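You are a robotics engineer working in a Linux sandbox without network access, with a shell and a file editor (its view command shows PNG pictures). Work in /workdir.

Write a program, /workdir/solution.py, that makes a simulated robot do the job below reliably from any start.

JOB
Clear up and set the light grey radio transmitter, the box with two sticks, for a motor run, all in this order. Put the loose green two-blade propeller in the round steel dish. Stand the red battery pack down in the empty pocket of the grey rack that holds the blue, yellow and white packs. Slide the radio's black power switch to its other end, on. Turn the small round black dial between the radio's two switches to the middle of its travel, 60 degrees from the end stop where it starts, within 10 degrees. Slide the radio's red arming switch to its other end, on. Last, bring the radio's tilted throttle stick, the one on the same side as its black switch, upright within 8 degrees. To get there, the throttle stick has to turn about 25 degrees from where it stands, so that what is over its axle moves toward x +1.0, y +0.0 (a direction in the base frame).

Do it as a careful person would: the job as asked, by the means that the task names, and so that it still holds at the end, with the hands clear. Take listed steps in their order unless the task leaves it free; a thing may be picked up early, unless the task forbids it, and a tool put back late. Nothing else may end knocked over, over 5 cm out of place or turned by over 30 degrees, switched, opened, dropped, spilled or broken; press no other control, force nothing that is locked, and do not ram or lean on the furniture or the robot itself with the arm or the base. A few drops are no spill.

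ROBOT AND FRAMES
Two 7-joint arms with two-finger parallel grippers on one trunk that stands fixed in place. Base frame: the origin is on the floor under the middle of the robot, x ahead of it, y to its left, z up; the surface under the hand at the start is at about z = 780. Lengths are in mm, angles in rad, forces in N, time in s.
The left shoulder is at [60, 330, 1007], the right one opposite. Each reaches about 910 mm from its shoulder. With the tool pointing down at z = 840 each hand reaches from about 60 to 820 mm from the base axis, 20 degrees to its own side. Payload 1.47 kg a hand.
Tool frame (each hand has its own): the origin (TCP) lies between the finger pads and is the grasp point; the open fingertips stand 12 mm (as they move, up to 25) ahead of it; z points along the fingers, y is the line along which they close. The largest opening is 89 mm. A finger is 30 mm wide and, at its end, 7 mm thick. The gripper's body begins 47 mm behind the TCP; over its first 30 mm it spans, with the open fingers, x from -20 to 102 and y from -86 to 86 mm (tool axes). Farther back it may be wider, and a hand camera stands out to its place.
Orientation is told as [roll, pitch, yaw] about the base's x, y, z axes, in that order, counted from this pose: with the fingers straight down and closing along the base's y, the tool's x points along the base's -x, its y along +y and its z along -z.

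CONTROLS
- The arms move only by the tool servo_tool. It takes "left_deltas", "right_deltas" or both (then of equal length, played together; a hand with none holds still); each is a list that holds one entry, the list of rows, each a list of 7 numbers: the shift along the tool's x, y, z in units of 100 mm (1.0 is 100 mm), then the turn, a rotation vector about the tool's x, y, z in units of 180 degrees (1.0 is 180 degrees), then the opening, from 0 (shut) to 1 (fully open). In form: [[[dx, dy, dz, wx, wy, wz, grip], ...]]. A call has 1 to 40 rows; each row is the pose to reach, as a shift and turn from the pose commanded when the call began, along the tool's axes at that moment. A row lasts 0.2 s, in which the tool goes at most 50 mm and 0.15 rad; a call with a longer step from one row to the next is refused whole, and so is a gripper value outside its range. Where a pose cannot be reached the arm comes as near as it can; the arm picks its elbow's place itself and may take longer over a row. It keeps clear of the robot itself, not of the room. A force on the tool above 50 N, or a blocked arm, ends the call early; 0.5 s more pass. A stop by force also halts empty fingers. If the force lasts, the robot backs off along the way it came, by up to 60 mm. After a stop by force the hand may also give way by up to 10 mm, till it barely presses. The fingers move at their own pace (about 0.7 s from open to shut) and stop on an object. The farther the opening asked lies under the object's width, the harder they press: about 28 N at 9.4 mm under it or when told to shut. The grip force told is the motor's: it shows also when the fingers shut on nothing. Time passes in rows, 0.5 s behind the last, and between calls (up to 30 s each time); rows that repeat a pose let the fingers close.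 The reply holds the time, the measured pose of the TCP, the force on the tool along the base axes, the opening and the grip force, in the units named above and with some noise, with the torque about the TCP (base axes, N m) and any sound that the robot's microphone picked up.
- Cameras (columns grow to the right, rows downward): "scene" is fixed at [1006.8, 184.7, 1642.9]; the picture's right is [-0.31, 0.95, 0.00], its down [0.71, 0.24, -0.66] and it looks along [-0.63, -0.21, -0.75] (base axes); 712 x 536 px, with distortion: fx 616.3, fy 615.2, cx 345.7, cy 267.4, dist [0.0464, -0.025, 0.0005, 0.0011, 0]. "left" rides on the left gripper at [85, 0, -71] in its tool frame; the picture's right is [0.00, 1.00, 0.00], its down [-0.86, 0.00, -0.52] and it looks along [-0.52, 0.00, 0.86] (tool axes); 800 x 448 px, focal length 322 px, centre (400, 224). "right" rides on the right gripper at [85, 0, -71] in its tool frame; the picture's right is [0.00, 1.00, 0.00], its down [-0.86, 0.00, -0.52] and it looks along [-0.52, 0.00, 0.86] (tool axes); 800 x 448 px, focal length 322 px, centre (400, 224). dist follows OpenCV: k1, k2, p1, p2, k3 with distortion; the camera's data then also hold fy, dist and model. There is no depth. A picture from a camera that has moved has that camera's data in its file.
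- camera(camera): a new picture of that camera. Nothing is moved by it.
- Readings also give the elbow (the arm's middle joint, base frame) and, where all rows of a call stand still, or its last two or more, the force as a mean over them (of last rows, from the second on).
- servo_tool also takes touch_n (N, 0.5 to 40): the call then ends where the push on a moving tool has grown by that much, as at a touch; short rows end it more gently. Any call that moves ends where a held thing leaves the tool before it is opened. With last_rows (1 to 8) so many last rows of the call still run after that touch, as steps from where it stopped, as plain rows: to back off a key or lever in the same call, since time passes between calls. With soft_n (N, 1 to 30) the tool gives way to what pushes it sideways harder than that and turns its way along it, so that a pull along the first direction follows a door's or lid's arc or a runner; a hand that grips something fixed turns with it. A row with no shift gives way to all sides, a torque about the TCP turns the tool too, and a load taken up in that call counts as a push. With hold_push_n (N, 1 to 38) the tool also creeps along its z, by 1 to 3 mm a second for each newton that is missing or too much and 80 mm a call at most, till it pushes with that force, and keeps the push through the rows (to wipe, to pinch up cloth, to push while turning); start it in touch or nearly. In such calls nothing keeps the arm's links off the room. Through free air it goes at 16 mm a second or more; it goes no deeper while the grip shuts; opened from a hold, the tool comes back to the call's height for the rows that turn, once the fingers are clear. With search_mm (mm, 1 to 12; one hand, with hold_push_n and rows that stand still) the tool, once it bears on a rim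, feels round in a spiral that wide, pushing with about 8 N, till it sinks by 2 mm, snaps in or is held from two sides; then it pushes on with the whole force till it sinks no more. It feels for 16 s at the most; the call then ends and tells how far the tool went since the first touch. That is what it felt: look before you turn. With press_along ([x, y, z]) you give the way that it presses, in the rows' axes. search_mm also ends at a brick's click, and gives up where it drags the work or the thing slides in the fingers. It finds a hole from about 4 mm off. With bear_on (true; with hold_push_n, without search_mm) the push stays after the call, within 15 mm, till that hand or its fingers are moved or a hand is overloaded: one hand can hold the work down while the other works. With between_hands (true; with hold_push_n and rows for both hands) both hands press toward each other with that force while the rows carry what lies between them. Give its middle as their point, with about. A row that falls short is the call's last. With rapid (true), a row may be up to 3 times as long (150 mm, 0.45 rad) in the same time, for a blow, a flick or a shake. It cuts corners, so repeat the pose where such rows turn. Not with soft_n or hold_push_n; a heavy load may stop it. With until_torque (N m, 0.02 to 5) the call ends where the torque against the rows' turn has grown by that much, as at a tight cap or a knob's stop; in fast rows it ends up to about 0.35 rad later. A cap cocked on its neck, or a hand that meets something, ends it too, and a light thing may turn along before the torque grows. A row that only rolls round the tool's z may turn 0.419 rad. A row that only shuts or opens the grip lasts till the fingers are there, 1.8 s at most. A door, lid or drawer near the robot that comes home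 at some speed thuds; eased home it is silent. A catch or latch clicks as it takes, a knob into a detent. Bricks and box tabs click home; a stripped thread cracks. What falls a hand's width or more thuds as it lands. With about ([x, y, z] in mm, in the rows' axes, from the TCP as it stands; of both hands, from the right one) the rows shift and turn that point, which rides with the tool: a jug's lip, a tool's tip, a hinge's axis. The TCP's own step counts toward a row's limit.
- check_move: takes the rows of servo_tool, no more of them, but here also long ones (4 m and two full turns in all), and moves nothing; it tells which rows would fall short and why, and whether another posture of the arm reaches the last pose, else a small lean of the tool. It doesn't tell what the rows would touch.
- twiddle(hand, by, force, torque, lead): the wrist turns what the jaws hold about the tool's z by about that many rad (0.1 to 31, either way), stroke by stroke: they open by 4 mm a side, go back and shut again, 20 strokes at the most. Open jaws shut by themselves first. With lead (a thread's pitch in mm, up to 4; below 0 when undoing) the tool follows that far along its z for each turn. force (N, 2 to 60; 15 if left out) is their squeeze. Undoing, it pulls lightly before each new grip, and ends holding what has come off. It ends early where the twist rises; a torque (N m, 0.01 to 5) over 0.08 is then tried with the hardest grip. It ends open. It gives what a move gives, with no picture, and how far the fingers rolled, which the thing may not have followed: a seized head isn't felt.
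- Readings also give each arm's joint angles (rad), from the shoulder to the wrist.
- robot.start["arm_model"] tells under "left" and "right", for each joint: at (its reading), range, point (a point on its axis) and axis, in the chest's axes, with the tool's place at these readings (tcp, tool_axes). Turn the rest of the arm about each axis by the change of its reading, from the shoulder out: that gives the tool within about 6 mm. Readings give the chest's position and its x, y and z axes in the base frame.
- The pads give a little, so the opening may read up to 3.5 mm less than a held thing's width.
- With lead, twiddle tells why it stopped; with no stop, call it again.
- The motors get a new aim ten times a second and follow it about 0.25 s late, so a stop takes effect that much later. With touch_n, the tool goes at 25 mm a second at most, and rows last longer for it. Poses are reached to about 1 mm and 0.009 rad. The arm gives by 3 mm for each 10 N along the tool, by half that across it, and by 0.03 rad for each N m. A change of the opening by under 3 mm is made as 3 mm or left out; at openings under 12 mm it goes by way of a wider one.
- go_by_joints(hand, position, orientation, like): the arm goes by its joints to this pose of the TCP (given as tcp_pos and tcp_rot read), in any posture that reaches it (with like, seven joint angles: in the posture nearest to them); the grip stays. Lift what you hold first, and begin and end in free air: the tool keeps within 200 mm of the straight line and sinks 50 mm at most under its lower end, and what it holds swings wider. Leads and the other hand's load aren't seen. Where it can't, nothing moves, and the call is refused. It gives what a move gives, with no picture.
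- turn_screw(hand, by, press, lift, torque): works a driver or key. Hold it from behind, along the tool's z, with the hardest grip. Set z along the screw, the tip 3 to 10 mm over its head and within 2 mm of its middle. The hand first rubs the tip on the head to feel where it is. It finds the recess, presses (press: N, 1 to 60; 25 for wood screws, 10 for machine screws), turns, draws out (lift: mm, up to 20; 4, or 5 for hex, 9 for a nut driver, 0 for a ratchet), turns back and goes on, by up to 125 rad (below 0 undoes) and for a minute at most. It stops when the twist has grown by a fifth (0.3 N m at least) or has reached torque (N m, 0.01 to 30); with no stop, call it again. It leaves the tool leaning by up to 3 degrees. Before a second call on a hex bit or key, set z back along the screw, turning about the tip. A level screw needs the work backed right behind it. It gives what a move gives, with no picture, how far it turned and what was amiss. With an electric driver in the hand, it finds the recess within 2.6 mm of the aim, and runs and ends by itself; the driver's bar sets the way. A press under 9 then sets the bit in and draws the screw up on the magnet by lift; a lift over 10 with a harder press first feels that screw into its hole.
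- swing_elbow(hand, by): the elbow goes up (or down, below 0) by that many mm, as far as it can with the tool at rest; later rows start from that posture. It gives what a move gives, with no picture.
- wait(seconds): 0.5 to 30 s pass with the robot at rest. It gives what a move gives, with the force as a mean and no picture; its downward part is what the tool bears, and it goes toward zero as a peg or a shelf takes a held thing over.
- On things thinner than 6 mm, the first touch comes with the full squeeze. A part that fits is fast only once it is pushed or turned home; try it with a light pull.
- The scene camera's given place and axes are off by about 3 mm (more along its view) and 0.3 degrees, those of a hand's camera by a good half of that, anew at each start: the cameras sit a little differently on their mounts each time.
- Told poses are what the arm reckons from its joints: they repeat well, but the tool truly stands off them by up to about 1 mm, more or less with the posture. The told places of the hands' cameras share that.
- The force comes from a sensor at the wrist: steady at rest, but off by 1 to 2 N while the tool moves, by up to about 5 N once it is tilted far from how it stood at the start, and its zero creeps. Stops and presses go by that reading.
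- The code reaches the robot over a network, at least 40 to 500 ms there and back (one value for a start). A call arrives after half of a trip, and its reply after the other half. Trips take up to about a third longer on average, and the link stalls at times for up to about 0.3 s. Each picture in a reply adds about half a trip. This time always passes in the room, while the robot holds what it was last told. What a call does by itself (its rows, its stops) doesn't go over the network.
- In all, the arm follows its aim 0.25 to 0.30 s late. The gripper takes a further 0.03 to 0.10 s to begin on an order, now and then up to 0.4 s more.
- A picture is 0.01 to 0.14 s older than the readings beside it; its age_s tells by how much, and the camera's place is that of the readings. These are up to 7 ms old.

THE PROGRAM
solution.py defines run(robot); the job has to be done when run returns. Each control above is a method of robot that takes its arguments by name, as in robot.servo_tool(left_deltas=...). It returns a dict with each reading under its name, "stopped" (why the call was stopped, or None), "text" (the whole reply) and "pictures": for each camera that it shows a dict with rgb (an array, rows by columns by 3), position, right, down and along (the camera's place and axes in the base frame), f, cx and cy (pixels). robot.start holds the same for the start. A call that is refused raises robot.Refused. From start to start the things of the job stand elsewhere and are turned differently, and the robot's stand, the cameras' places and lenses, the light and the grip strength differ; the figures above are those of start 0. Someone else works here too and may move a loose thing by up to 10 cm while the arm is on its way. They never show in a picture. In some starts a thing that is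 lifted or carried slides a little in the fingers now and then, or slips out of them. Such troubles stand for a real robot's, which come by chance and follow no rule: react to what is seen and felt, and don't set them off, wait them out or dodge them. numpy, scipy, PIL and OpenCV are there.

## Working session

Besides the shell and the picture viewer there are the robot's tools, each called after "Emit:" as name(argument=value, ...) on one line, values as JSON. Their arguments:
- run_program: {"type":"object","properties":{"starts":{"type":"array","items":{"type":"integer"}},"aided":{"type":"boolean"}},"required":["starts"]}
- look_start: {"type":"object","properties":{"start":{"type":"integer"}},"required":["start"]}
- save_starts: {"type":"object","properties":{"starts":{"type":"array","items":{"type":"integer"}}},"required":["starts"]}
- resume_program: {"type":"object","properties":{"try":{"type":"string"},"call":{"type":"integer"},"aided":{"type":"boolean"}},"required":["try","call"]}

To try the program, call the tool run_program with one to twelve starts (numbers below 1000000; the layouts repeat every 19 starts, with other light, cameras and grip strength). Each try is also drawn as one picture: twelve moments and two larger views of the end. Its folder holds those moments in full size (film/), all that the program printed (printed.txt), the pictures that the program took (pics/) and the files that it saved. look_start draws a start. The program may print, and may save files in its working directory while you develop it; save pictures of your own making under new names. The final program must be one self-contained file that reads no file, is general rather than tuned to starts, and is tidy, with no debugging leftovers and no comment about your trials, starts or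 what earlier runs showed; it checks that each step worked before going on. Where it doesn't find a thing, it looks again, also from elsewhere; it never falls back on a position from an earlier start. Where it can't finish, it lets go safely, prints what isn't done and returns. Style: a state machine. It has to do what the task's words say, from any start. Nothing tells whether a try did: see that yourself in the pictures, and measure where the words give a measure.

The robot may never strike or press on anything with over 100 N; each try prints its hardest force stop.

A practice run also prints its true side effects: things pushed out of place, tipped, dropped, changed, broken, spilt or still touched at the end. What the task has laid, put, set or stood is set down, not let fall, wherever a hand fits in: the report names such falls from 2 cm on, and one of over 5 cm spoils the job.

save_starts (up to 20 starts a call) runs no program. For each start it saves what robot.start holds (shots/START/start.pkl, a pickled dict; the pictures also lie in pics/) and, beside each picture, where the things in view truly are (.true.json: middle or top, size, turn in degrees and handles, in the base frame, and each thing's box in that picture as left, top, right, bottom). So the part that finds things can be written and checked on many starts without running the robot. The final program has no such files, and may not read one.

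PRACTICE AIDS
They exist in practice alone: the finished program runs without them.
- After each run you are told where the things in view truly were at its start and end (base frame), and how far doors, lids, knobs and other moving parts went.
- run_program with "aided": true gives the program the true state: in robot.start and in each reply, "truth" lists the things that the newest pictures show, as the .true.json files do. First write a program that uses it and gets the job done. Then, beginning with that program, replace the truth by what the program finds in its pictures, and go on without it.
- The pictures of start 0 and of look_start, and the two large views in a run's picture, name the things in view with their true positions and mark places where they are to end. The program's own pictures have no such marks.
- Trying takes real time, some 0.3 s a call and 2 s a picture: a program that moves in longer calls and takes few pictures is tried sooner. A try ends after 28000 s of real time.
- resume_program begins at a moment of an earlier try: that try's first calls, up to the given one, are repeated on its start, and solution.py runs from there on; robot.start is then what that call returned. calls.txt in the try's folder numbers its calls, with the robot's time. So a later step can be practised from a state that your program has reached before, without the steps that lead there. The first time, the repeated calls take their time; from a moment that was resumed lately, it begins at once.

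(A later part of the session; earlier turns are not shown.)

```bash
cd /workdir; mkdir -p dev; cat > dev/truth.py <<'E'
import json,pickle,sys
def truth(s):
    out={}
    for c in ('scene','right','left'):
        for t in json.load(open(f'/workdir/shots/{s}/pics/000_{c}.true.json'))['things']:
            key=(t['name'],tuple(t.get('centre',t.get('top'))))
            out[key]=t
    return list(out.values())
def start(s): return pickle.load(open(f'/workdir/shots/{s}/start.pkl','rb'))
if __name__=='__main__':
  for s in range(19):
    d=start(s)
    print('==',s,d['left_tcp_pos'],d['right_tcp_pos'],d['left_tcp_rot'],d['chest position'],d['pictures']['scene']['position'],d['pictures']['scene']['along'],d['pictures']['scene']['f'], d['pictures']['scene']['rgb'].shape, d['pictures']['left']['f'])
    for t in truth(s):
        if t['name'] in('yaw gimbal','pitch gimbal'):continue
        print('  ',t['name'],t.get('centre',t.get('top')),t.get('size',''),t.get('yaw',''),t.get('axis',''),t.get('now',''),t.get('foot_top_z',''))
E
python3 dev/truth.py
```

```text
== 0 [341.4, 192.6, 1107.6] [373.6, -116.9, 1180.9] [0.002, 0.0, 0.002] [-0.0, 0.2, 1006.9] [1006.8  184.7 1642.9] [-0.6275 -0.207  -0.7506] 616.3 (536, 712, 3) 321.9
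   two-blade test propeller [280.0, -336.0, 786.0] [76.0, 11.0, 12.0] -67.0   [780.0, 792.0]
   dish [535.0, -450.0, 794.0] [94.0, 94.0] -90.0   
   flight pack [445.0, 331.0, 816.0] [33.0, 38.0, 72.0] 179.0   [780.0, 852.0]
   first rack pocket [522.0, 340.0, 786.0] [37.0, 42.0] 29.0   
   radio power switch [590.0, 70.0, 828.0]   [0.0, -1.0, 0.0] 0.0 
   model dial [580.0, 10.0, 830.0]   [0.0, 0.0, -1.0] -60.0 
   arming switch [590.0, -38.0, 828.0]   [0.0, -1.0, 0.0] 0.0 
   throttle stick [521.0, 62.0, 846.0]   [0.0, 1.0, 0.0] -25.0 
   roll stick [534.0, -42.0, 849.0]   [1.0, 0.0, 0.0] 0.0 
   flight pack [575.0, 369.0, 822.0] [33.0, 38.0, 72.0] 29.0   [786.0, 858.0]
   radio transmitter [583.0, 10.0, 804.0] [178.0, 234.0, 48.0] -90.0   [780.0, 828.0]
   alcohol spray bottle trigger [260.0, -469.0, 960.0]   [-1.0, 0.0, 0.0] -0.0 
   cell checker [550.0, -250.0, 794.0] [60.0, 85.0, 28.0] -90.0   [780.0, 808.0]
== 1 [387.8, 54.5, 1058.9] [399.3, -233.4, 1079.0] [0.0, 0.0, 0.0] [-0.1, -0.1, 1007.0] [ 866.7  461.8 1532.7] [-0.5089 -0.4915 -0.7067] 537.5 (536, 712, 3) 321.9
   two-blade test propeller [371.0, -449.0, 786.0] [76.0, 11.0, 12.0] 35.0   [780.0, 792.0]
   dish [535.0, -550.0, 794.0] [94.0, 94.0] -90.0   
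   flight pack [356.0, 162.0, 816.0] [33.0, 38.0, 72.0] 10.0   [780.0, 852.0]
   first rack pocket [642.0, 174.0, 786.0] [37.0, 42.0] 158.0   
   radio power switch [590.0, -30.0, 828.0]   [0.0, -1.0, 0.0] 0.0 
   model dial [580.0, -90.0, 830.0]   [0.0, 0.0, -1.0] -60.0 
   arming switch [590.0, -138.0, 828.0]   [0.0, -1.0, 0.0] 0.0 
   throttle stick [521.0, -38.0, 846.0]   [0.0, 1.0, 0.0] -25.0 
   roll stick [534.0, -142.0, 849.0]   [1.0, 0.0, 0.0] 0.0 
   flight pack [476.0, 242.0, 822.0] [33.0, 38.0, 72.0] 158.0   [786.0, 858.0]
   flight pack [531.0, 219.0, 822.0] [33.0, 38.0, 72.0] 158.0   [786.0, 858.0]
   radio transmitter [583.0, -90.0, 804.0] [178.0, 234.0, 48.0] -90.0   [780.0, 828.0]
   flight pack [587.0, 197.0, 822.0] [33.0, 38.0, 72.0] 158.0   [786.0, 858.0]
   cell checker [550.0, -350.0, 794.0] [60.0, 85.0, 28.0] -90.0   [780.0, 808.0]
== 2 [366.3, 138.4, 1121.0] [342.3, -191.6, 1119.1] [0.0, 0.0, 0.0] [0.2, 0.1, 1006.9] [ 830.  -835.  1527.4] [-0.3693  0.6376 -0.676 ] 523.9 (536, 712, 3) 321.9
   two-blade test propeller [311.0, -177.0, 786.0] [76.0, 11.0, 12.0] -3.0   [780.0, 792.0]
   dish [585.0, -550.0, 794.0] [94.0, 94.0] -90.0   
   flight pack [388.0, 56.0, 816.0] [33.0, 38.0, 72.0] -176.0   [780.0, 852.0]
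   first rack pocket [539.0, 365.0, 786.0] [37.0, 42.0] -14.0   
   radio power switch [640.0, -30.0, 828.0]   [0.0, -1.0, 0.0] 0.0 
   model dial [630.0, -90.0, 830.0]   [0.0, 0.0, -1.0] -60.0 
   arming switch [640.0, -138.0, 828.0]   [0.0, -1.0, 0.0] 0.0 
   throttle stick [571.0, -38.0, 846.0]   [0.0, 1.0, 0.0] -25.0 
   roll stick [584.0, -142.0, 849.0]   [1.0, 0.0, 0.0] 0.0 
   alcohol spray bottle trigger [310.0, -569.0, 960.0]   [-1.0, 0.0, 0.0] -0.0 
   radio transmitter [633.0, -90.0, 804.0] [178.0, 234.0, 48.0] -90.0   [780.0, 828.0]
   flight pack [597.0, 350.0, 822.0] [33.0, 38.0, 72.0] -14.0   [786.0, 858.0]
   cell checker [600.0, -350.0, 794.0] [60.0, 85.0, 28.0] -90.0   [780.0, 808.0]
== 3 [421.3, 192.1, 1086.4] [375.0, -112.9, 1105.5] [0.0, 0.002, 0.0] [-0.1, 0.1, 1007.1] [ 739.6 -576.4 1769.2] [-0.2417  0.4536 -0.8578] 499.8 (536, 712, 3) 321.9
   two-blade test propeller [477.0, -219.0, 786.0] [76.0, 11.0, 12.0] 49.0   [780.0, 792.0]
   dish [635.0, -450.0, 794.0] [94.0, 94.0] -90.0   
   flight pack [529.0, 269.0, 816.0] [33.0, 38.0, 72.0] 81.0   [780.0, 852.0]
   first rack pocket [514.0, 509.0, 786.0] [37.0, 42.0] -40.0   
   radio power switch [690.0, 70.0, 828.0]   [0.0, -1.0, 0.0] 0.0 
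   model dial [680.0, 10.0, 830.0]   [0.0, 0.0, -1.0] -60.0 
   arming switch [690.0, -38.0, 828.0]   [0.0, -1.0, 0.0] 0.0 
   throttle stick [621.0, 62.0, 846.0]   [0.0, 1.0, 0.0] -25.0 
   roll stick [634.0, -42.0, 849.0]   [1.0, 0.0, 0.0] 0.0 
   alcohol spray bottle trigger [360.0, -469.0, 960.0]   [-1.0, 0.0, 0.0] -0.0 
   flight pack [606.0, 432.0, 822.0] [33.0, 38.0, 72.0] -40.0   [786.0, 858.0]
   flight pack [652.0, 393.0, 822.0] [33.0, 38.0, 72.0] -40.0   [786.0, 858.0]
   radio transmitter [683.0, 10.0, 804.0] [178.0, 234.0, 48.0] -90.0   [780.0, 828.0]
   flight pack [560.0, 470.0, 822.0] [33.0, 38.0, 72.0] -40.0   [786.0, 858.0]
== 4 [378.6, 100.9, 1098.9] [376.0, -269.9, 1128.3] [0.0, 0.0, 0.002] [-0.0, 0.1, 1007.0] [ 932.5 -540.5 1686.8] [-0.4697  0.3764 -0.7986] 576.1 (536, 712, 3) 321.9
   two-blade test propeller [479.0, -461.0, 786.0] [76.0, 11.0, 12.0] 35.0   [780.0, 792.0]
   dish [632.0, -471.0, 794.0] [94.0, 94.0] -178.0   
   flight pack [495.0, 22.0, 816.0] [33.0, 38.0, 72.0] -109.0   [780.0, 852.0]
   first rack pocket [657.0, 175.0, 786.0] [37.0, 42.0] 117.0   
   radio power switch [690.0, -30.0, 828.0]   [0.0, -1.0, 0.0] 0.0 
   model dial [680.0, -90.0, 830.0]   [0.0, 0.0, -1.0] -60.0 
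   arming switch [690.0, -138.0, 828.0]   [0.0, -1.0, 0.0] 0.0 
   throttle stick [621.0, -38.0, 846.0]   [0.0, 1.0, 0.0] -25.0 
   alcohol spray bottle trigger [360.0, -569.0, 960.0]   [-1.0, 0.0, 0.0] -0.0 
   flight pack [630.0, 228.0, 822.0] [33.0, 38.0, 72.0] 117.0   [786.0, 858.0]
   flight pack [602.0, 282.0, 822.0] [33.0, 38.0, 72.0] 117.0   [786.0, 858.0]
   roll stick [634.0, -142.0, 849.0]   [1.0, 0.0, 0.0] 0.0 
   flight pack [575.0, 335.0, 822.0] [33.0, 38.0, 72.0] 117.0   [786.0, 858.0]
   battery rack [616.0, 255.0, 794.0] [240.0, 62.0, 28.0] 117.0   [780.0, 808.0]
== 5 [376.9, 107.3, 1085.4] [347.9, -179.8, 1131.7] [0.0, 0.0, 0.0] [-0.1, 0.0, 1007.0] [ 833.8 -578.1 1655.6] [-0.4415  0.4342 -0.7852] 520.9 (536, 712, 3) 321.9
   two-blade test propeller [235.0, -286.0, 786.0] [76.0, 11.0, 12.0] 116.0   [780.0, 792.0]
   dish [526.0, -530.0, 794.0] [94.0, 94.0] 89.0   
   flight pack [399.0, 74.0, 816.0] [33.0, 38.0, 72.0] 171.0   [780.0, 852.0]
   first rack pocket [448.0, 249.0, 786.0] [37.0, 42.0] 66.0   
   radio power switch [590.0, 20.0, 828.0]   [0.0, -1.0, 0.0] 0.0 
   model dial [580.0, -40.0, 830.0]   [0.0, 0.0, -1.0] -60.0 
   arming switch [590.0, -88.0, 828.0]   [0.0, -1.0, 0.0] 0.0 
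   throttle stick [521.0, 12.0, 846.0]   [0.0, 1.0, 0.0] -25.0 
   flight pack [472.0, 304.0, 822.0] [33.0, 38.0, 72.0] 66.0   [786.0, 858.0]
   roll stick [534.0, -92.0, 849.0]   [1.0, 0.0, 0.0] 0.0 
   radio transmitter [583.0, -40.0, 804.0] [178.0, 234.0, 48.0] -90.0   [780.0, 828.0]
   flight pack [496.0, 358.0, 822.0] [33.0, 38.0, 72.0] 66.0   [786.0, 858.0]
   battery rack [484.0, 331.0, 794.0] [240.0, 62.0, 28.0] 66.0   [780.0, 808.0]
   alcohol spray bottle trigger [260.0, -519.0, 960.0]   [-1.0, 0.0, 0.0] -0.0 
== 6 [354.5, 167.7, 1148.8] [367.6, -136.4, 1119.2] [0.0, 0.0, 0.002] [-0.1, -0.0, 1007.1] [ 747.8  554.  1807.8] [-0.3576 -0.3606 -0.8614] 464.6 (536, 712, 3) 321.9
   two-blade test propeller [385.0, -350.0, 786.0] [76.0, 11.0, 12.0] 11.0   [780.0, 792.0]
   dish [585.0, -450.0, 794.0] [94.0, 94.0] -90.0   
   flight pack [311.0, 450.0, 816.0] [33.0, 38.0, 72.0] 100.0   [780.0, 852.0]
   first rack pocket [625.0, 467.0, 786.0] [37.0, 42.0] -67.0   
   radio power switch [640.0, 70.0, 828.0]   [0.0, -1.0, 0.0] 0.0 
   model dial [630.0, 10.0, 830.0]   [0.0, 0.0, -1.0] -60.0 
   arming switch [640.0, -38.0, 828.0]   [0.0, -1.0, 0.0] 0.0 
   throttle stick [571.0, 62.0, 846.0]   [0.0, 1.0, 0.0] -25.0 
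   roll stick [584.0, -42.0, 849.0]   [1.0, 0.0, 0.0] 0.0 
   alcohol spray bottle trigger [310.0, -469.0, 960.0]   [-1.0, 0.0, 0.0] -0.0 
   radio transmitter [633.0, 10.0, 804.0] [178.0, 234.0, 48.0] -90.0   [780.0, 828.0]
   cell checker [600.0, -250.0, 794.0] [60.0, 85.0, 28.0] -90.0   [780.0, 808.0]
== 7 [363.0, 146.8, 1127.3] [395.3, -240.7, 1098.0] [0.0, 0.0, 0.0] [-0.1, -0.0, 1007.2] [1056.3  422.8 1455.9] [-0.7073 -0.4392 -0.5539] 553.5 (536, 712, 3) 321.9
   two-blade test propeller [307.0, -237.0, 786.0] [76.0, 11.0, 12.0] 148.0   [780.0, 792.0]
   dish [585.0, -500.0, 794.0] [94.0, 94.0] -90.0   
   flight pack [366.0, 351.0, 816.0] [33.0, 38.0, 72.0] 48.0   [780.0, 852.0]
   first rack pocket [506.0, 210.0, 786.0] [37.0, 42.0] 35.0   
   radio power switch [640.0, 20.0, 828.0]   [0.0, -1.0, 0.0] 0.0 
   model dial [630.0, -40.0, 830.0]   [0.0, 0.0, -1.0] -60.0 
   arming switch [640.0, -88.0, 828.0]   [0.0, -1.0, 0.0] 0.0 
   throttle stick [571.0, 12.0, 846.0]   [0.0, 1.0, 0.0] -25.0 
   alcohol spray bottle trigger [310.0, -519.0, 960.0]   [-1.0, 0.0, 0.0] -0.0 
   roll stick [584.0, -92.0, 849.0]   [1.0, 0.0, 0.0] 0.0 
   flight pack [555.0, 245.0, 822.0] [33.0, 38.0, 72.0] 35.0   [786.0, 858.0]
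   cell checker [600.0, -300.0, 794.0] [60.0, 85.0, 28.0] -90.0   [780.0, 808.0]
   alcohol spray bottle [310.0, -550.0, 892.0] [99.0, 52.0, 225.0] -90.0   [780.0, 1005.0]
   radio transmitter [633.0, -40.0, 804.0] [178.0, 234.0, 48.0] -90.0   [780.0, 828.0]
== 8 [358.4, 157.7, 1131.6] [405.1, -223.4, 1097.4] [0.0, 0.0, 0.0] [0.1, 0.2, 1007.0] [1151.4 -515.7 1938.5] [-0.5368  0.3448 -0.77  ] 722.4 (536, 712, 3) 321.9
   two-blade test propeller [367.0, -312.0, 786.0] [76.0, 11.0, 12.0] 162.0   [780.0, 792.0]
   dish [592.0, -446.0, 794.0] [94.0, 94.0] -86.0   
   flight pack [480.0, 340.0, 816.0] [33.0, 38.0, 72.0] 51.0   [780.0, 852.0]
   first rack pocket [471.0, 231.0, 786.0] [37.0, 42.0] -7.0   
   radio power switch [640.0, 20.0, 828.0]   [0.0, -1.0, 0.0] 0.0 
   model dial [630.0, -40.0, 830.0]   [0.0, 0.0, -1.0] -60.0 
   arming switch [640.0, -88.0, 828.0]   [0.0, -1.0, 0.0] 0.0 
   throttle stick [571.0, 12.0, 846.0]   [0.0, 1.0, 0.0] -25.0 
   roll stick [584.0, -92.0, 849.0]   [1.0, 0.0, 0.0] 0.0 
   alcohol spray bottle trigger [310.0, -519.0, 960.0]   [-1.0, 0.0, 0.0] -0.0 
   flight pack [530.0, 224.0, 822.0] [33.0, 38.0, 72.0] -7.0   [786.0, 858.0]
   cell checker [600.0, -300.0, 794.0] [60.0, 85.0, 28.0] -90.0   [780.0, 808.0]
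   flight pack [590.0, 216.0, 822.0] [33.0, 38.0, 72.0] -7.0   [786.0, 858.0]
   radio transmitter [633.0, -40.0, 804.0] [178.0, 234.0, 48.0] -90.0   [780.0, 828.0]
   battery rack [560.0, 220.0, 794.0] [240.0, 62.0, 28.0] -7.0   [780.0, 808.0]
== 9 [367.7, 134.4, 1132.9] [396.5, -238.2, 1106.8] [0.0, 0.0, 0.0] [0.1, 0.1, 1006.9] [ 954.1  447.9 1761.5] [-0.4231 -0.3724 -0.826 ] 486.2 (536, 712, 3) 321.9
   two-blade test propeller [382.0, -352.0, 786.0] [76.0, 11.0, 12.0] 82.0   [780.0, 792.0]
   dish [585.0, -500.0, 794.0] [94.0, 94.0] -90.0   
   flight pack [292.0, 166.0, 816.0] [33.0, 38.0, 72.0] 15.0   [780.0, 852.0]
   first rack pocket [655.0, 445.0, 786.0] [37.0, 42.0] -65.0   
   radio power switch [640.0, 20.0, 828.0]   [0.0, -1.0, 0.0] 0.0 
   model dial [630.0, -40.0, 830.0]   [0.0, 0.0, -1.0] -60.0 
   arming switch [640.0, -88.0, 828.0]   [0.0, -1.0, 0.0] 0.0 
   throttle stick [571.0, 12.0, 846.0]   [0.0, 1.0, 0.0] -25.0 
   alcohol spray bottle trigger [310.0, -519.0, 960.0]   [-1.0, 0.0, 0.0] -0.0 
   roll stick [584.0, -92.0, 849.0]   [1.0, 0.0, 0.0] 0.0 
   cell checker [600.0, -300.0, 794.0] [60.0, 85.0, 28.0] -90.0   [780.0, 808.0]
   alcohol spray bottle [310.0, -550.0, 892.0] [99.0, 52.0, 225.0] -90.0   [780.0, 1005.0]
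   radio transmitter [633.0, -40.0, 804.0] [178.0, 234.0, 48.0] -90.0   [780.0, 828.0]
   sponge [435.0, -540.0, 796.0]     
== 10 [371.8, 122.8, 1136.7] [333.1, -206.6, 1146.5] [0.0, 0.0, -0.001] [-0.1, -0.1, 1006.8] [1096.   281.9 1461.8] [-0.6853 -0.4082 -0.6031] 656.9 (536, 712, 3) 321.9
   two-blade test propeller [374.0, -96.0, 786.0] [76.0, 11.0, 12.0] -32.0   [780.0, 792.0]
   dish [535.0, -550.0, 794.0] [94.0, 94.0] -90.0   
   flight pack [395.0, 67.0, 816.0] [33.0, 38.0, 72.0] 30.0   [780.0, 852.0]
   first rack pocket [506.0, 280.0, 786.0] [37.0, 42.0] -78.0   
   radio power switch [590.0, -30.0, 828.0]   [0.0, -1.0, 0.0] 0.0 
   model dial [580.0, -90.0, 830.0]   [0.0, 0.0, -1.0] -60.0 
   arming switch [590.0, -138.0, 828.0]   [0.0, -1.0, 0.0] 0.0 
   throttle stick [521.0, -38.0, 846.0]   [0.0, 1.0, 0.0] -25.0 
   flight pack [531.0, 163.0, 822.0] [33.0, 38.0, 72.0] -78.0   [786.0, 858.0]
   flight pack [544.0, 104.0, 822.0] [33.0, 38.0, 72.0] -78.0   [786.0, 858.0]
   flight pack [519.0, 221.0, 822.0] [33.0, 38.0, 72.0] -78.0   [786.0, 858.0]
   roll stick [534.0, -142.0, 849.0]   [1.0, 0.0, 0.0] 0.0 
   battery rack [525.0, 192.0, 794.0] [240.0, 62.0, 28.0] -78.0   [780.0, 808.0]
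   alcohol spray bottle trigger [260.0, -569.0, 960.0]   [-1.0, 0.0, 0.0] -0.0 
== 11 [365.2, 140.8, 1140.5] [333.9, -203.9, 1164.4] [0.0, -0.002, -0.002] [-0.0, -0.1, 1007.0] [ 694.6  461.7 1583.8] [-0.3833 -0.5217 -0.7622] 556.1 (536, 712, 3) 321.9
   two-blade test propeller [395.0, -326.0, 786.0] [76.0, 11.0, 12.0] -58.0   [780.0, 792.0]
   dish [578.0, -529.0, 794.0] [94.0, 94.0] -92.0   
   flight pack [280.0, 121.0, 816.0] [33.0, 38.0, 72.0] 155.0   [780.0, 852.0]
   first rack pocket [584.0, 156.0, 786.0] [37.0, 42.0] 86.0   
   radio power switch [640.0, 20.0, 828.0]   [0.0, -1.0, 0.0] 0.0 
   model dial [630.0, -40.0, 830.0]   [0.0, 0.0, -1.0] -60.0 
   arming switch [640.0, -88.0, 828.0]   [0.0, -1.0, 0.0] 0.0 
   throttle stick [571.0, 12.0, 846.0]   [0.0, 1.0, 0.0] -25.0 
   alcohol spray bottle trigger [310.0, -519.0, 960.0]   [-1.0, 0.0, 0.0] -0.0 
   flight pack [588.0, 216.0, 822.0] [33.0, 38.0, 72.0] 86.0   [786.0, 858.0]
   flight pack [592.0, 276.0, 822.0] [33.0, 38.0, 72.0] 86.0   [786.0, 858.0]
   roll stick [584.0, -92.0, 849.0]   [1.0, 0.0, 0.0] 0.0 
   battery rack [590.0, 246.0, 794.0] [240.0, 62.0, 28.0] 86.0   [780.0, 808.0]
   flight pack [596.0, 336.0, 822.0] [33.0, 38.0, 72.0] 86.0   [786.0, 858.0]
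== 12 [366.6, 139.7, 1112.7] [340.9, -192.6, 1171.8] [-0.001, -0.002, 0.003] [-0.1, 0.2, 1007.2] [1188.8  208.4 1706.5] [-0.6089 -0.1797 -0.7726] 563.0 (536, 712, 3) 321.9
   two-blade test propeller [514.0, -323.0, 786.0] [76.0, 11.0, 12.0] 91.0   [780.0, 792.0]
   dish [635.0, -500.0, 794.0] [94.0, 94.0] -90.0   
   flight pack [377.0, 405.0, 816.0] [33.0, 38.0, 72.0] 148.0   [780.0, 852.0]
   first rack pocket [796.0, 314.0, 786.0] [37.0, 42.0] 160.0   
   radio power switch [690.0, 20.0, 828.0]   [0.0, -1.0, 0.0] 0.0 
   model dial [680.0, -40.0, 830.0]   [0.0, 0.0, -1.0] -60.0 
   arming switch [690.0, -88.0, 828.0]   [0.0, -1.0, 0.0] 0.0 
   throttle stick [621.0, 12.0, 846.0]   [0.0, 1.0, 0.0] -25.0 
   alcohol spray bottle trigger [360.0, -519.0, 960.0]   [-1.0, 0.0, 0.0] -0.0 
   roll stick [634.0, -92.0, 849.0]   [1.0, 0.0, 0.0] 0.0 
== 13 [373.2, 118.2, 1138.0] [421.0, -259.8, 1164.5] [0.0, 0.0, 0.0] [0.0, -0.1, 1007.1] [ 664.  -615.4 1758.6] [-0.2861  0.4667 -0.8369] 429.5 (536, 712, 3) 321.9
   two-blade test propeller [314.0, -353.0, 786.0] [76.0, 11.0, 12.0] -65.0   [780.0, 792.0]
   dish [585.0, -500.0, 794.0] [94.0, 94.0] -90.0   
   flight pack [371.0, 333.0, 816.0] [33.0, 38.0, 72.0] 68.0   [780.0, 852.0]
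   first rack pocket [603.0, 206.0, 786.0] [37.0, 42.0] 86.0   
   radio power switch [640.0, 20.0, 828.0]   [0.0, -1.0, 0.0] 0.0 
   model dial [630.0, -40.0, 830.0]   [0.0, 0.0, -1.0] -60.0 
   arming switch [640.0, -88.0, 828.0]   [0.0, -1.0, 0.0] 0.0 
   throttle stick [571.0, 12.0, 846.0]   [0.0, 1.0, 0.0] -25.0 
   alcohol spray bottle trigger [310.0, -519.0, 960.0]   [-1.0, 0.0, 0.0] -0.0 
   roll stick [584.0, -92.0, 849.0]   [1.0, 0.0, 0.0] 0.0 
   cell checker [600.0, -300.0, 794.0] [60.0, 85.0, 28.0] -90.0   [780.0, 808.0]
   flight pack [607.0, 266.0, 822.0] [33.0, 38.0, 72.0] 86.0   [786.0, 858.0]
   radio transmitter [633.0, -40.0, 804.0] [178.0, 234.0, 48.0] -90.0   [780.0, 828.0]
   alcohol spray bottle [310.0, -550.0, 892.0] [99.0, 52.0, 225.0] -90.0   [780.0, 1005.0]
== 14 [379.3, 97.7, 1130.0] [350.0, -176.7, 1112.8] [0.0, 0.0, 0.0] [0.2, 0.1, 1006.9] [1489.4 -464.9 1653.4] [-0.7962  0.2491 -0.5514] 727.1 (536, 712, 3) 321.9
   two-blade test propeller [316.0, -464.0, 786.0] [76.0, 11.0, 12.0] -133.0   [780.0, 792.0]
   dish [585.0, -550.0, 794.0] [94.0, 94.0] -90.0   
   flight pack [414.0, 352.0, 816.0] [33.0, 38.0, 72.0] 4.0   [780.0, 852.0]
   first rack pocket [534.0, 259.0, 786.0] [37.0, 42.0] -27.0   
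   radio power switch [640.0, -30.0, 828.0]   [0.0, -1.0, 0.0] 0.0 
   model dial [630.0, -90.0, 830.0]   [0.0, 0.0, -1.0] -60.0 
   arming switch [640.0, -138.0, 828.0]   [0.0, -1.0, 0.0] 0.0 
   throttle stick [571.0, -38.0, 846.0]   [0.0, 1.0, 0.0] -25.0 
   roll stick [584.0, -142.0, 849.0]   [1.0, 0.0, 0.0] 0.0 
   flight pack [587.0, 232.0, 822.0] [33.0, 38.0, 72.0] -27.0   [786.0, 858.0]
   radio transmitter [633.0, -90.0, 804.0] [178.0, 234.0, 48.0] -90.0   [780.0, 828.0]
   flight pack [641.0, 204.0, 822.0] [33.0, 38.0, 72.0] -27.0   [786.0, 858.0]
   alcohol spray bottle trigger [310.0, -569.0, 960.0]   [-1.0, 0.0, 0.0] -0.0 
   battery rack [614.0, 218.0, 794.0] [240.0, 62.0, 28.0] -27.0   [780.0, 808.0]
== 15 [367.4, 135.9, 1145.7] [411.4, -211.4, 1092.8] [0.0, 0.0, -0.002] [-0.0, -0.1, 1006.9] [ 957.4   36.6 1782.6] [-0.5335 -0.1215 -0.837 ] 649.0 (536, 712, 3) 321.9
   two-blade test propeller [347.0, -430.0, 786.0] [76.0, 11.0, 12.0] 135.0   [780.0, 792.0]
   dish [585.0, -500.0, 794.0] [94.0, 94.0] -90.0   
   flight pack [399.0, 40.0, 816.0] [33.0, 38.0, 72.0] 53.0   [780.0, 852.0]
   first rack pocket [527.0, 358.0, 786.0] [37.0, 42.0] -27.0   
   radio power switch [640.0, 20.0, 828.0]   [0.0, -1.0, 0.0] 0.0 
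   model dial [630.0, -40.0, 830.0]   [0.0, 0.0, -1.0] -60.0 
   arming switch [640.0, -88.0, 828.0]   [0.0, -1.0, 0.0] 0.0 
   throttle stick [571.0, 12.0, 846.0]   [0.0, 1.0, 0.0] -25.0 
   roll stick [584.0, -92.0, 849.0]   [1.0, 0.0, 0.0] 0.0 
   alcohol spray bottle trigger [310.0, -519.0, 960.0]   [-1.0, 0.0, 0.0] -0.0 
   cell checker [600.0, -300.0, 794.0] [60.0, 85.0, 28.0] -90.0   [780.0, 808.0]
   radio transmitter [633.0, -40.0, 804.0] [178.0, 234.0, 48.0] -90.0   [780.0, 828.0]
   wire offcut [668.0, -224.0, 781.0] [22.0, 8.0, 3.0] 35.0   [780.0, 783.0]
   radio battery [676.0, -85.0, 803.0] [54.0, 20.0, 34.0] -90.0   [786.0, 820.0]
== 16 [362.1, 149.2, 1154.6] [348.2, -179.4, 1188.4] [0.0, 0.0, 0.0] [0.2, 0.1, 1007.0] [ 537.7 -781.2 1693.9] [-0.089  0.604 -0.792] 477.6 (536, 712, 3) 321.9
   two-blade test propeller [426.0, -247.0, 786.0] [76.0, 11.0, 12.0] 140.0   [780.0, 792.0]
   dish [635.0, -500.0, 794.0] [94.0, 94.0] -90.0   
   flight pack [478.0, 219.0, 816.0] [33.0, 38.0, 72.0] 29.0   [780.0, 852.0]
   first rack pocket [620.0, 303.0, 786.0] [37.0, 42.0] -94.0   
   radio power switch [690.0, 20.0, 828.0]   [0.0, -1.0, 0.0] 0.0 
   model dial [680.0, -40.0, 830.0]   [0.0, 0.0, -1.0] -60.0 
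   arming switch [690.0, -88.0, 828.0]   [0.0, -1.0, 0.0] 0.0 
   throttle stick [621.0, 12.0, 846.0]   [0.0, 1.0, 0.0] -25.0 
   alcohol spray bottle trigger [360.0, -519.0, 960.0]   [-1.0, 0.0, 0.0] -0.0 
   flight pack [608.0, 123.0, 822.0] [33.0, 38.0, 72.0] -94.0   [786.0, 858.0]
   flight pack [612.0, 183.0, 822.0] [33.0, 38.0, 72.0] -94.0   [786.0, 858.0]
   flight pack [616.0, 243.0, 822.0] [33.0, 38.0, 72.0] -94.0   [786.0, 858.0]
   battery rack [614.0, 213.0, 794.0] [240.0, 62.0, 28.0] -94.0   [780.0, 808.0]
== 17 [359.7, 154.1, 1091.4] [414.7, -205.9, 1081.0] [0.0, -0.002, -0.002] [0.0, 0.1, 1007.1] [1253.7 -605.2 1849.9] [-0.6208  0.3994 -0.6746] 727.1 (536, 712, 3) 321.9
   two-blade test propeller [367.0, -367.0, 786.0] [76.0, 11.0, 12.0] -44.0   [780.0, 792.0]
   dish [535.0, -500.0, 794.0] [94.0, 94.0] -90.0   
   flight pack [393.0, 464.0, 816.0] [33.0, 38.0, 72.0] 167.0   [780.0, 852.0]
   first rack pocket [432.0, 288.0, 786.0] [37.0, 42.0] -15.0   
   radio power switch [590.0, 20.0, 828.0]   [0.0, -1.0, 0.0] 0.0 
   model dial [580.0, -40.0, 830.0]   [0.0, 0.0, -1.0] -60.0 
   arming switch [590.0, -88.0, 828.0]   [0.0, -1.0, 0.0] 0.0 
   throttle stick [521.0, 12.0, 846.0]   [0.0, 1.0, 0.0] -25.0 
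   roll stick [534.0, -92.0, 849.0]   [1.0, 0.0, 0.0] 0.0 
   flight pack [490.0, 273.0, 822.0] [33.0, 38.0, 72.0] -15.0   [786.0, 858.0]
   cell checker [550.0, -300.0, 794.0] [60.0, 85.0, 28.0] -90.0   [780.0, 808.0]
   flight pack [548.0, 257.0, 822.0] [33.0, 38.0, 72.0] -15.0   [786.0, 858.0]
   radio transmitter [583.0, -40.0, 804.0] [178.0, 234.0, 48.0] -90.0   [780.0, 828.0]
   battery rack [519.0, 265.0, 794.0] [240.0, 62.0, 28.0] -15.0   [780.0, 808.0]
== 18 [377.7, 105.0, 1113.3] [353.2, -168.4, 1166.3] [0.0, -0.002, 0.002] [-0.0, 0.1, 1007.0] [ 724.2  526.1 1689.5] [-0.2578 -0.5021 -0.8255] 518.4 (536, 712, 3) 321.9
   two-blade test propeller [458.0, -263.0, 786.0] [76.0, 11.0, 12.0] 150.0   [780.0, 792.0]
   dish [573.0, -468.0, 794.0] [94.0, 94.0] 90.0   
   flight pack [461.0, 37.0, 816.0] [33.0, 38.0, 72.0] 72.0   [780.0, 852.0]
   first rack pocket [647.0, 308.0, 786.0] [37.0, 42.0] -78.0   
   radio power switch [640.0, -30.0, 828.0]   [0.0, -1.0, 0.0] 0.0 
   model dial [630.0, -90.0, 830.0]   [0.0, 0.0, -1.0] -60.0 
   arming switch [640.0, -138.0, 828.0]   [0.0, -1.0, 0.0] 0.0 
   throttle stick [571.0, -38.0, 846.0]   [0.0, 1.0, 0.0] -25.0 
   roll stick [584.0, -142.0, 849.0]   [1.0, 0.0, 0.0] 0.0 
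   flight pack [671.0, 191.0, 822.0] [33.0, 38.0, 72.0] -78.0   [786.0, 858.0]
   flight pack [683.0, 132.0, 822.0] [33.0, 38.0, 72.0] -78.0   [786.0, 858.0]
   radio transmitter [633.0, -90.0, 804.0] [178.0, 234.0, 48.0] -90.0   [780.0, 828.0]
   flight pack [659.0, 249.0, 822.0] [33.0, 38.0, 72.0] -78.0   [786.0, 858.0]
   battery rack [665.0, 220.0, 794.0] [240.0, 62.0, 28.0] -78.0   [780.0, 808.0]
```

```bash
cd /workdir; cat > dev/montage.py <<'E'
import sys; sys.path.insert(0,'/workdir/dev')
from truth import *
import numpy as np, cv2
for cam in ('scene','right','left'):
  for k,grp in enumerate([range(0,6),range(6,12),range(12,19)]):
    ims=[]
    for s in grp:
        im=start(s)['pictures'][cam]['rgb'][...,::-1].copy()
        im=cv2.resize(im,(712,536)) if cam=='scene' else im
        cv2.putText(im,str(s),(5,25),0,0.9,(0,255,255),2); ims.append(im)
    n=3 if cam=='scene' else 2
    while len(ims)%n: ims.append(np.zeros_like(ims[0]))
    cv2.imwrite(f'/workdir/dev/m_{cam}_{k}.jpg',np.vstack([np.hstack(ims[i:i+n]) for i in range(0,len(ims),n)]),[1,92])
E
python3 dev/montage.py
```

```text
(no output)
```

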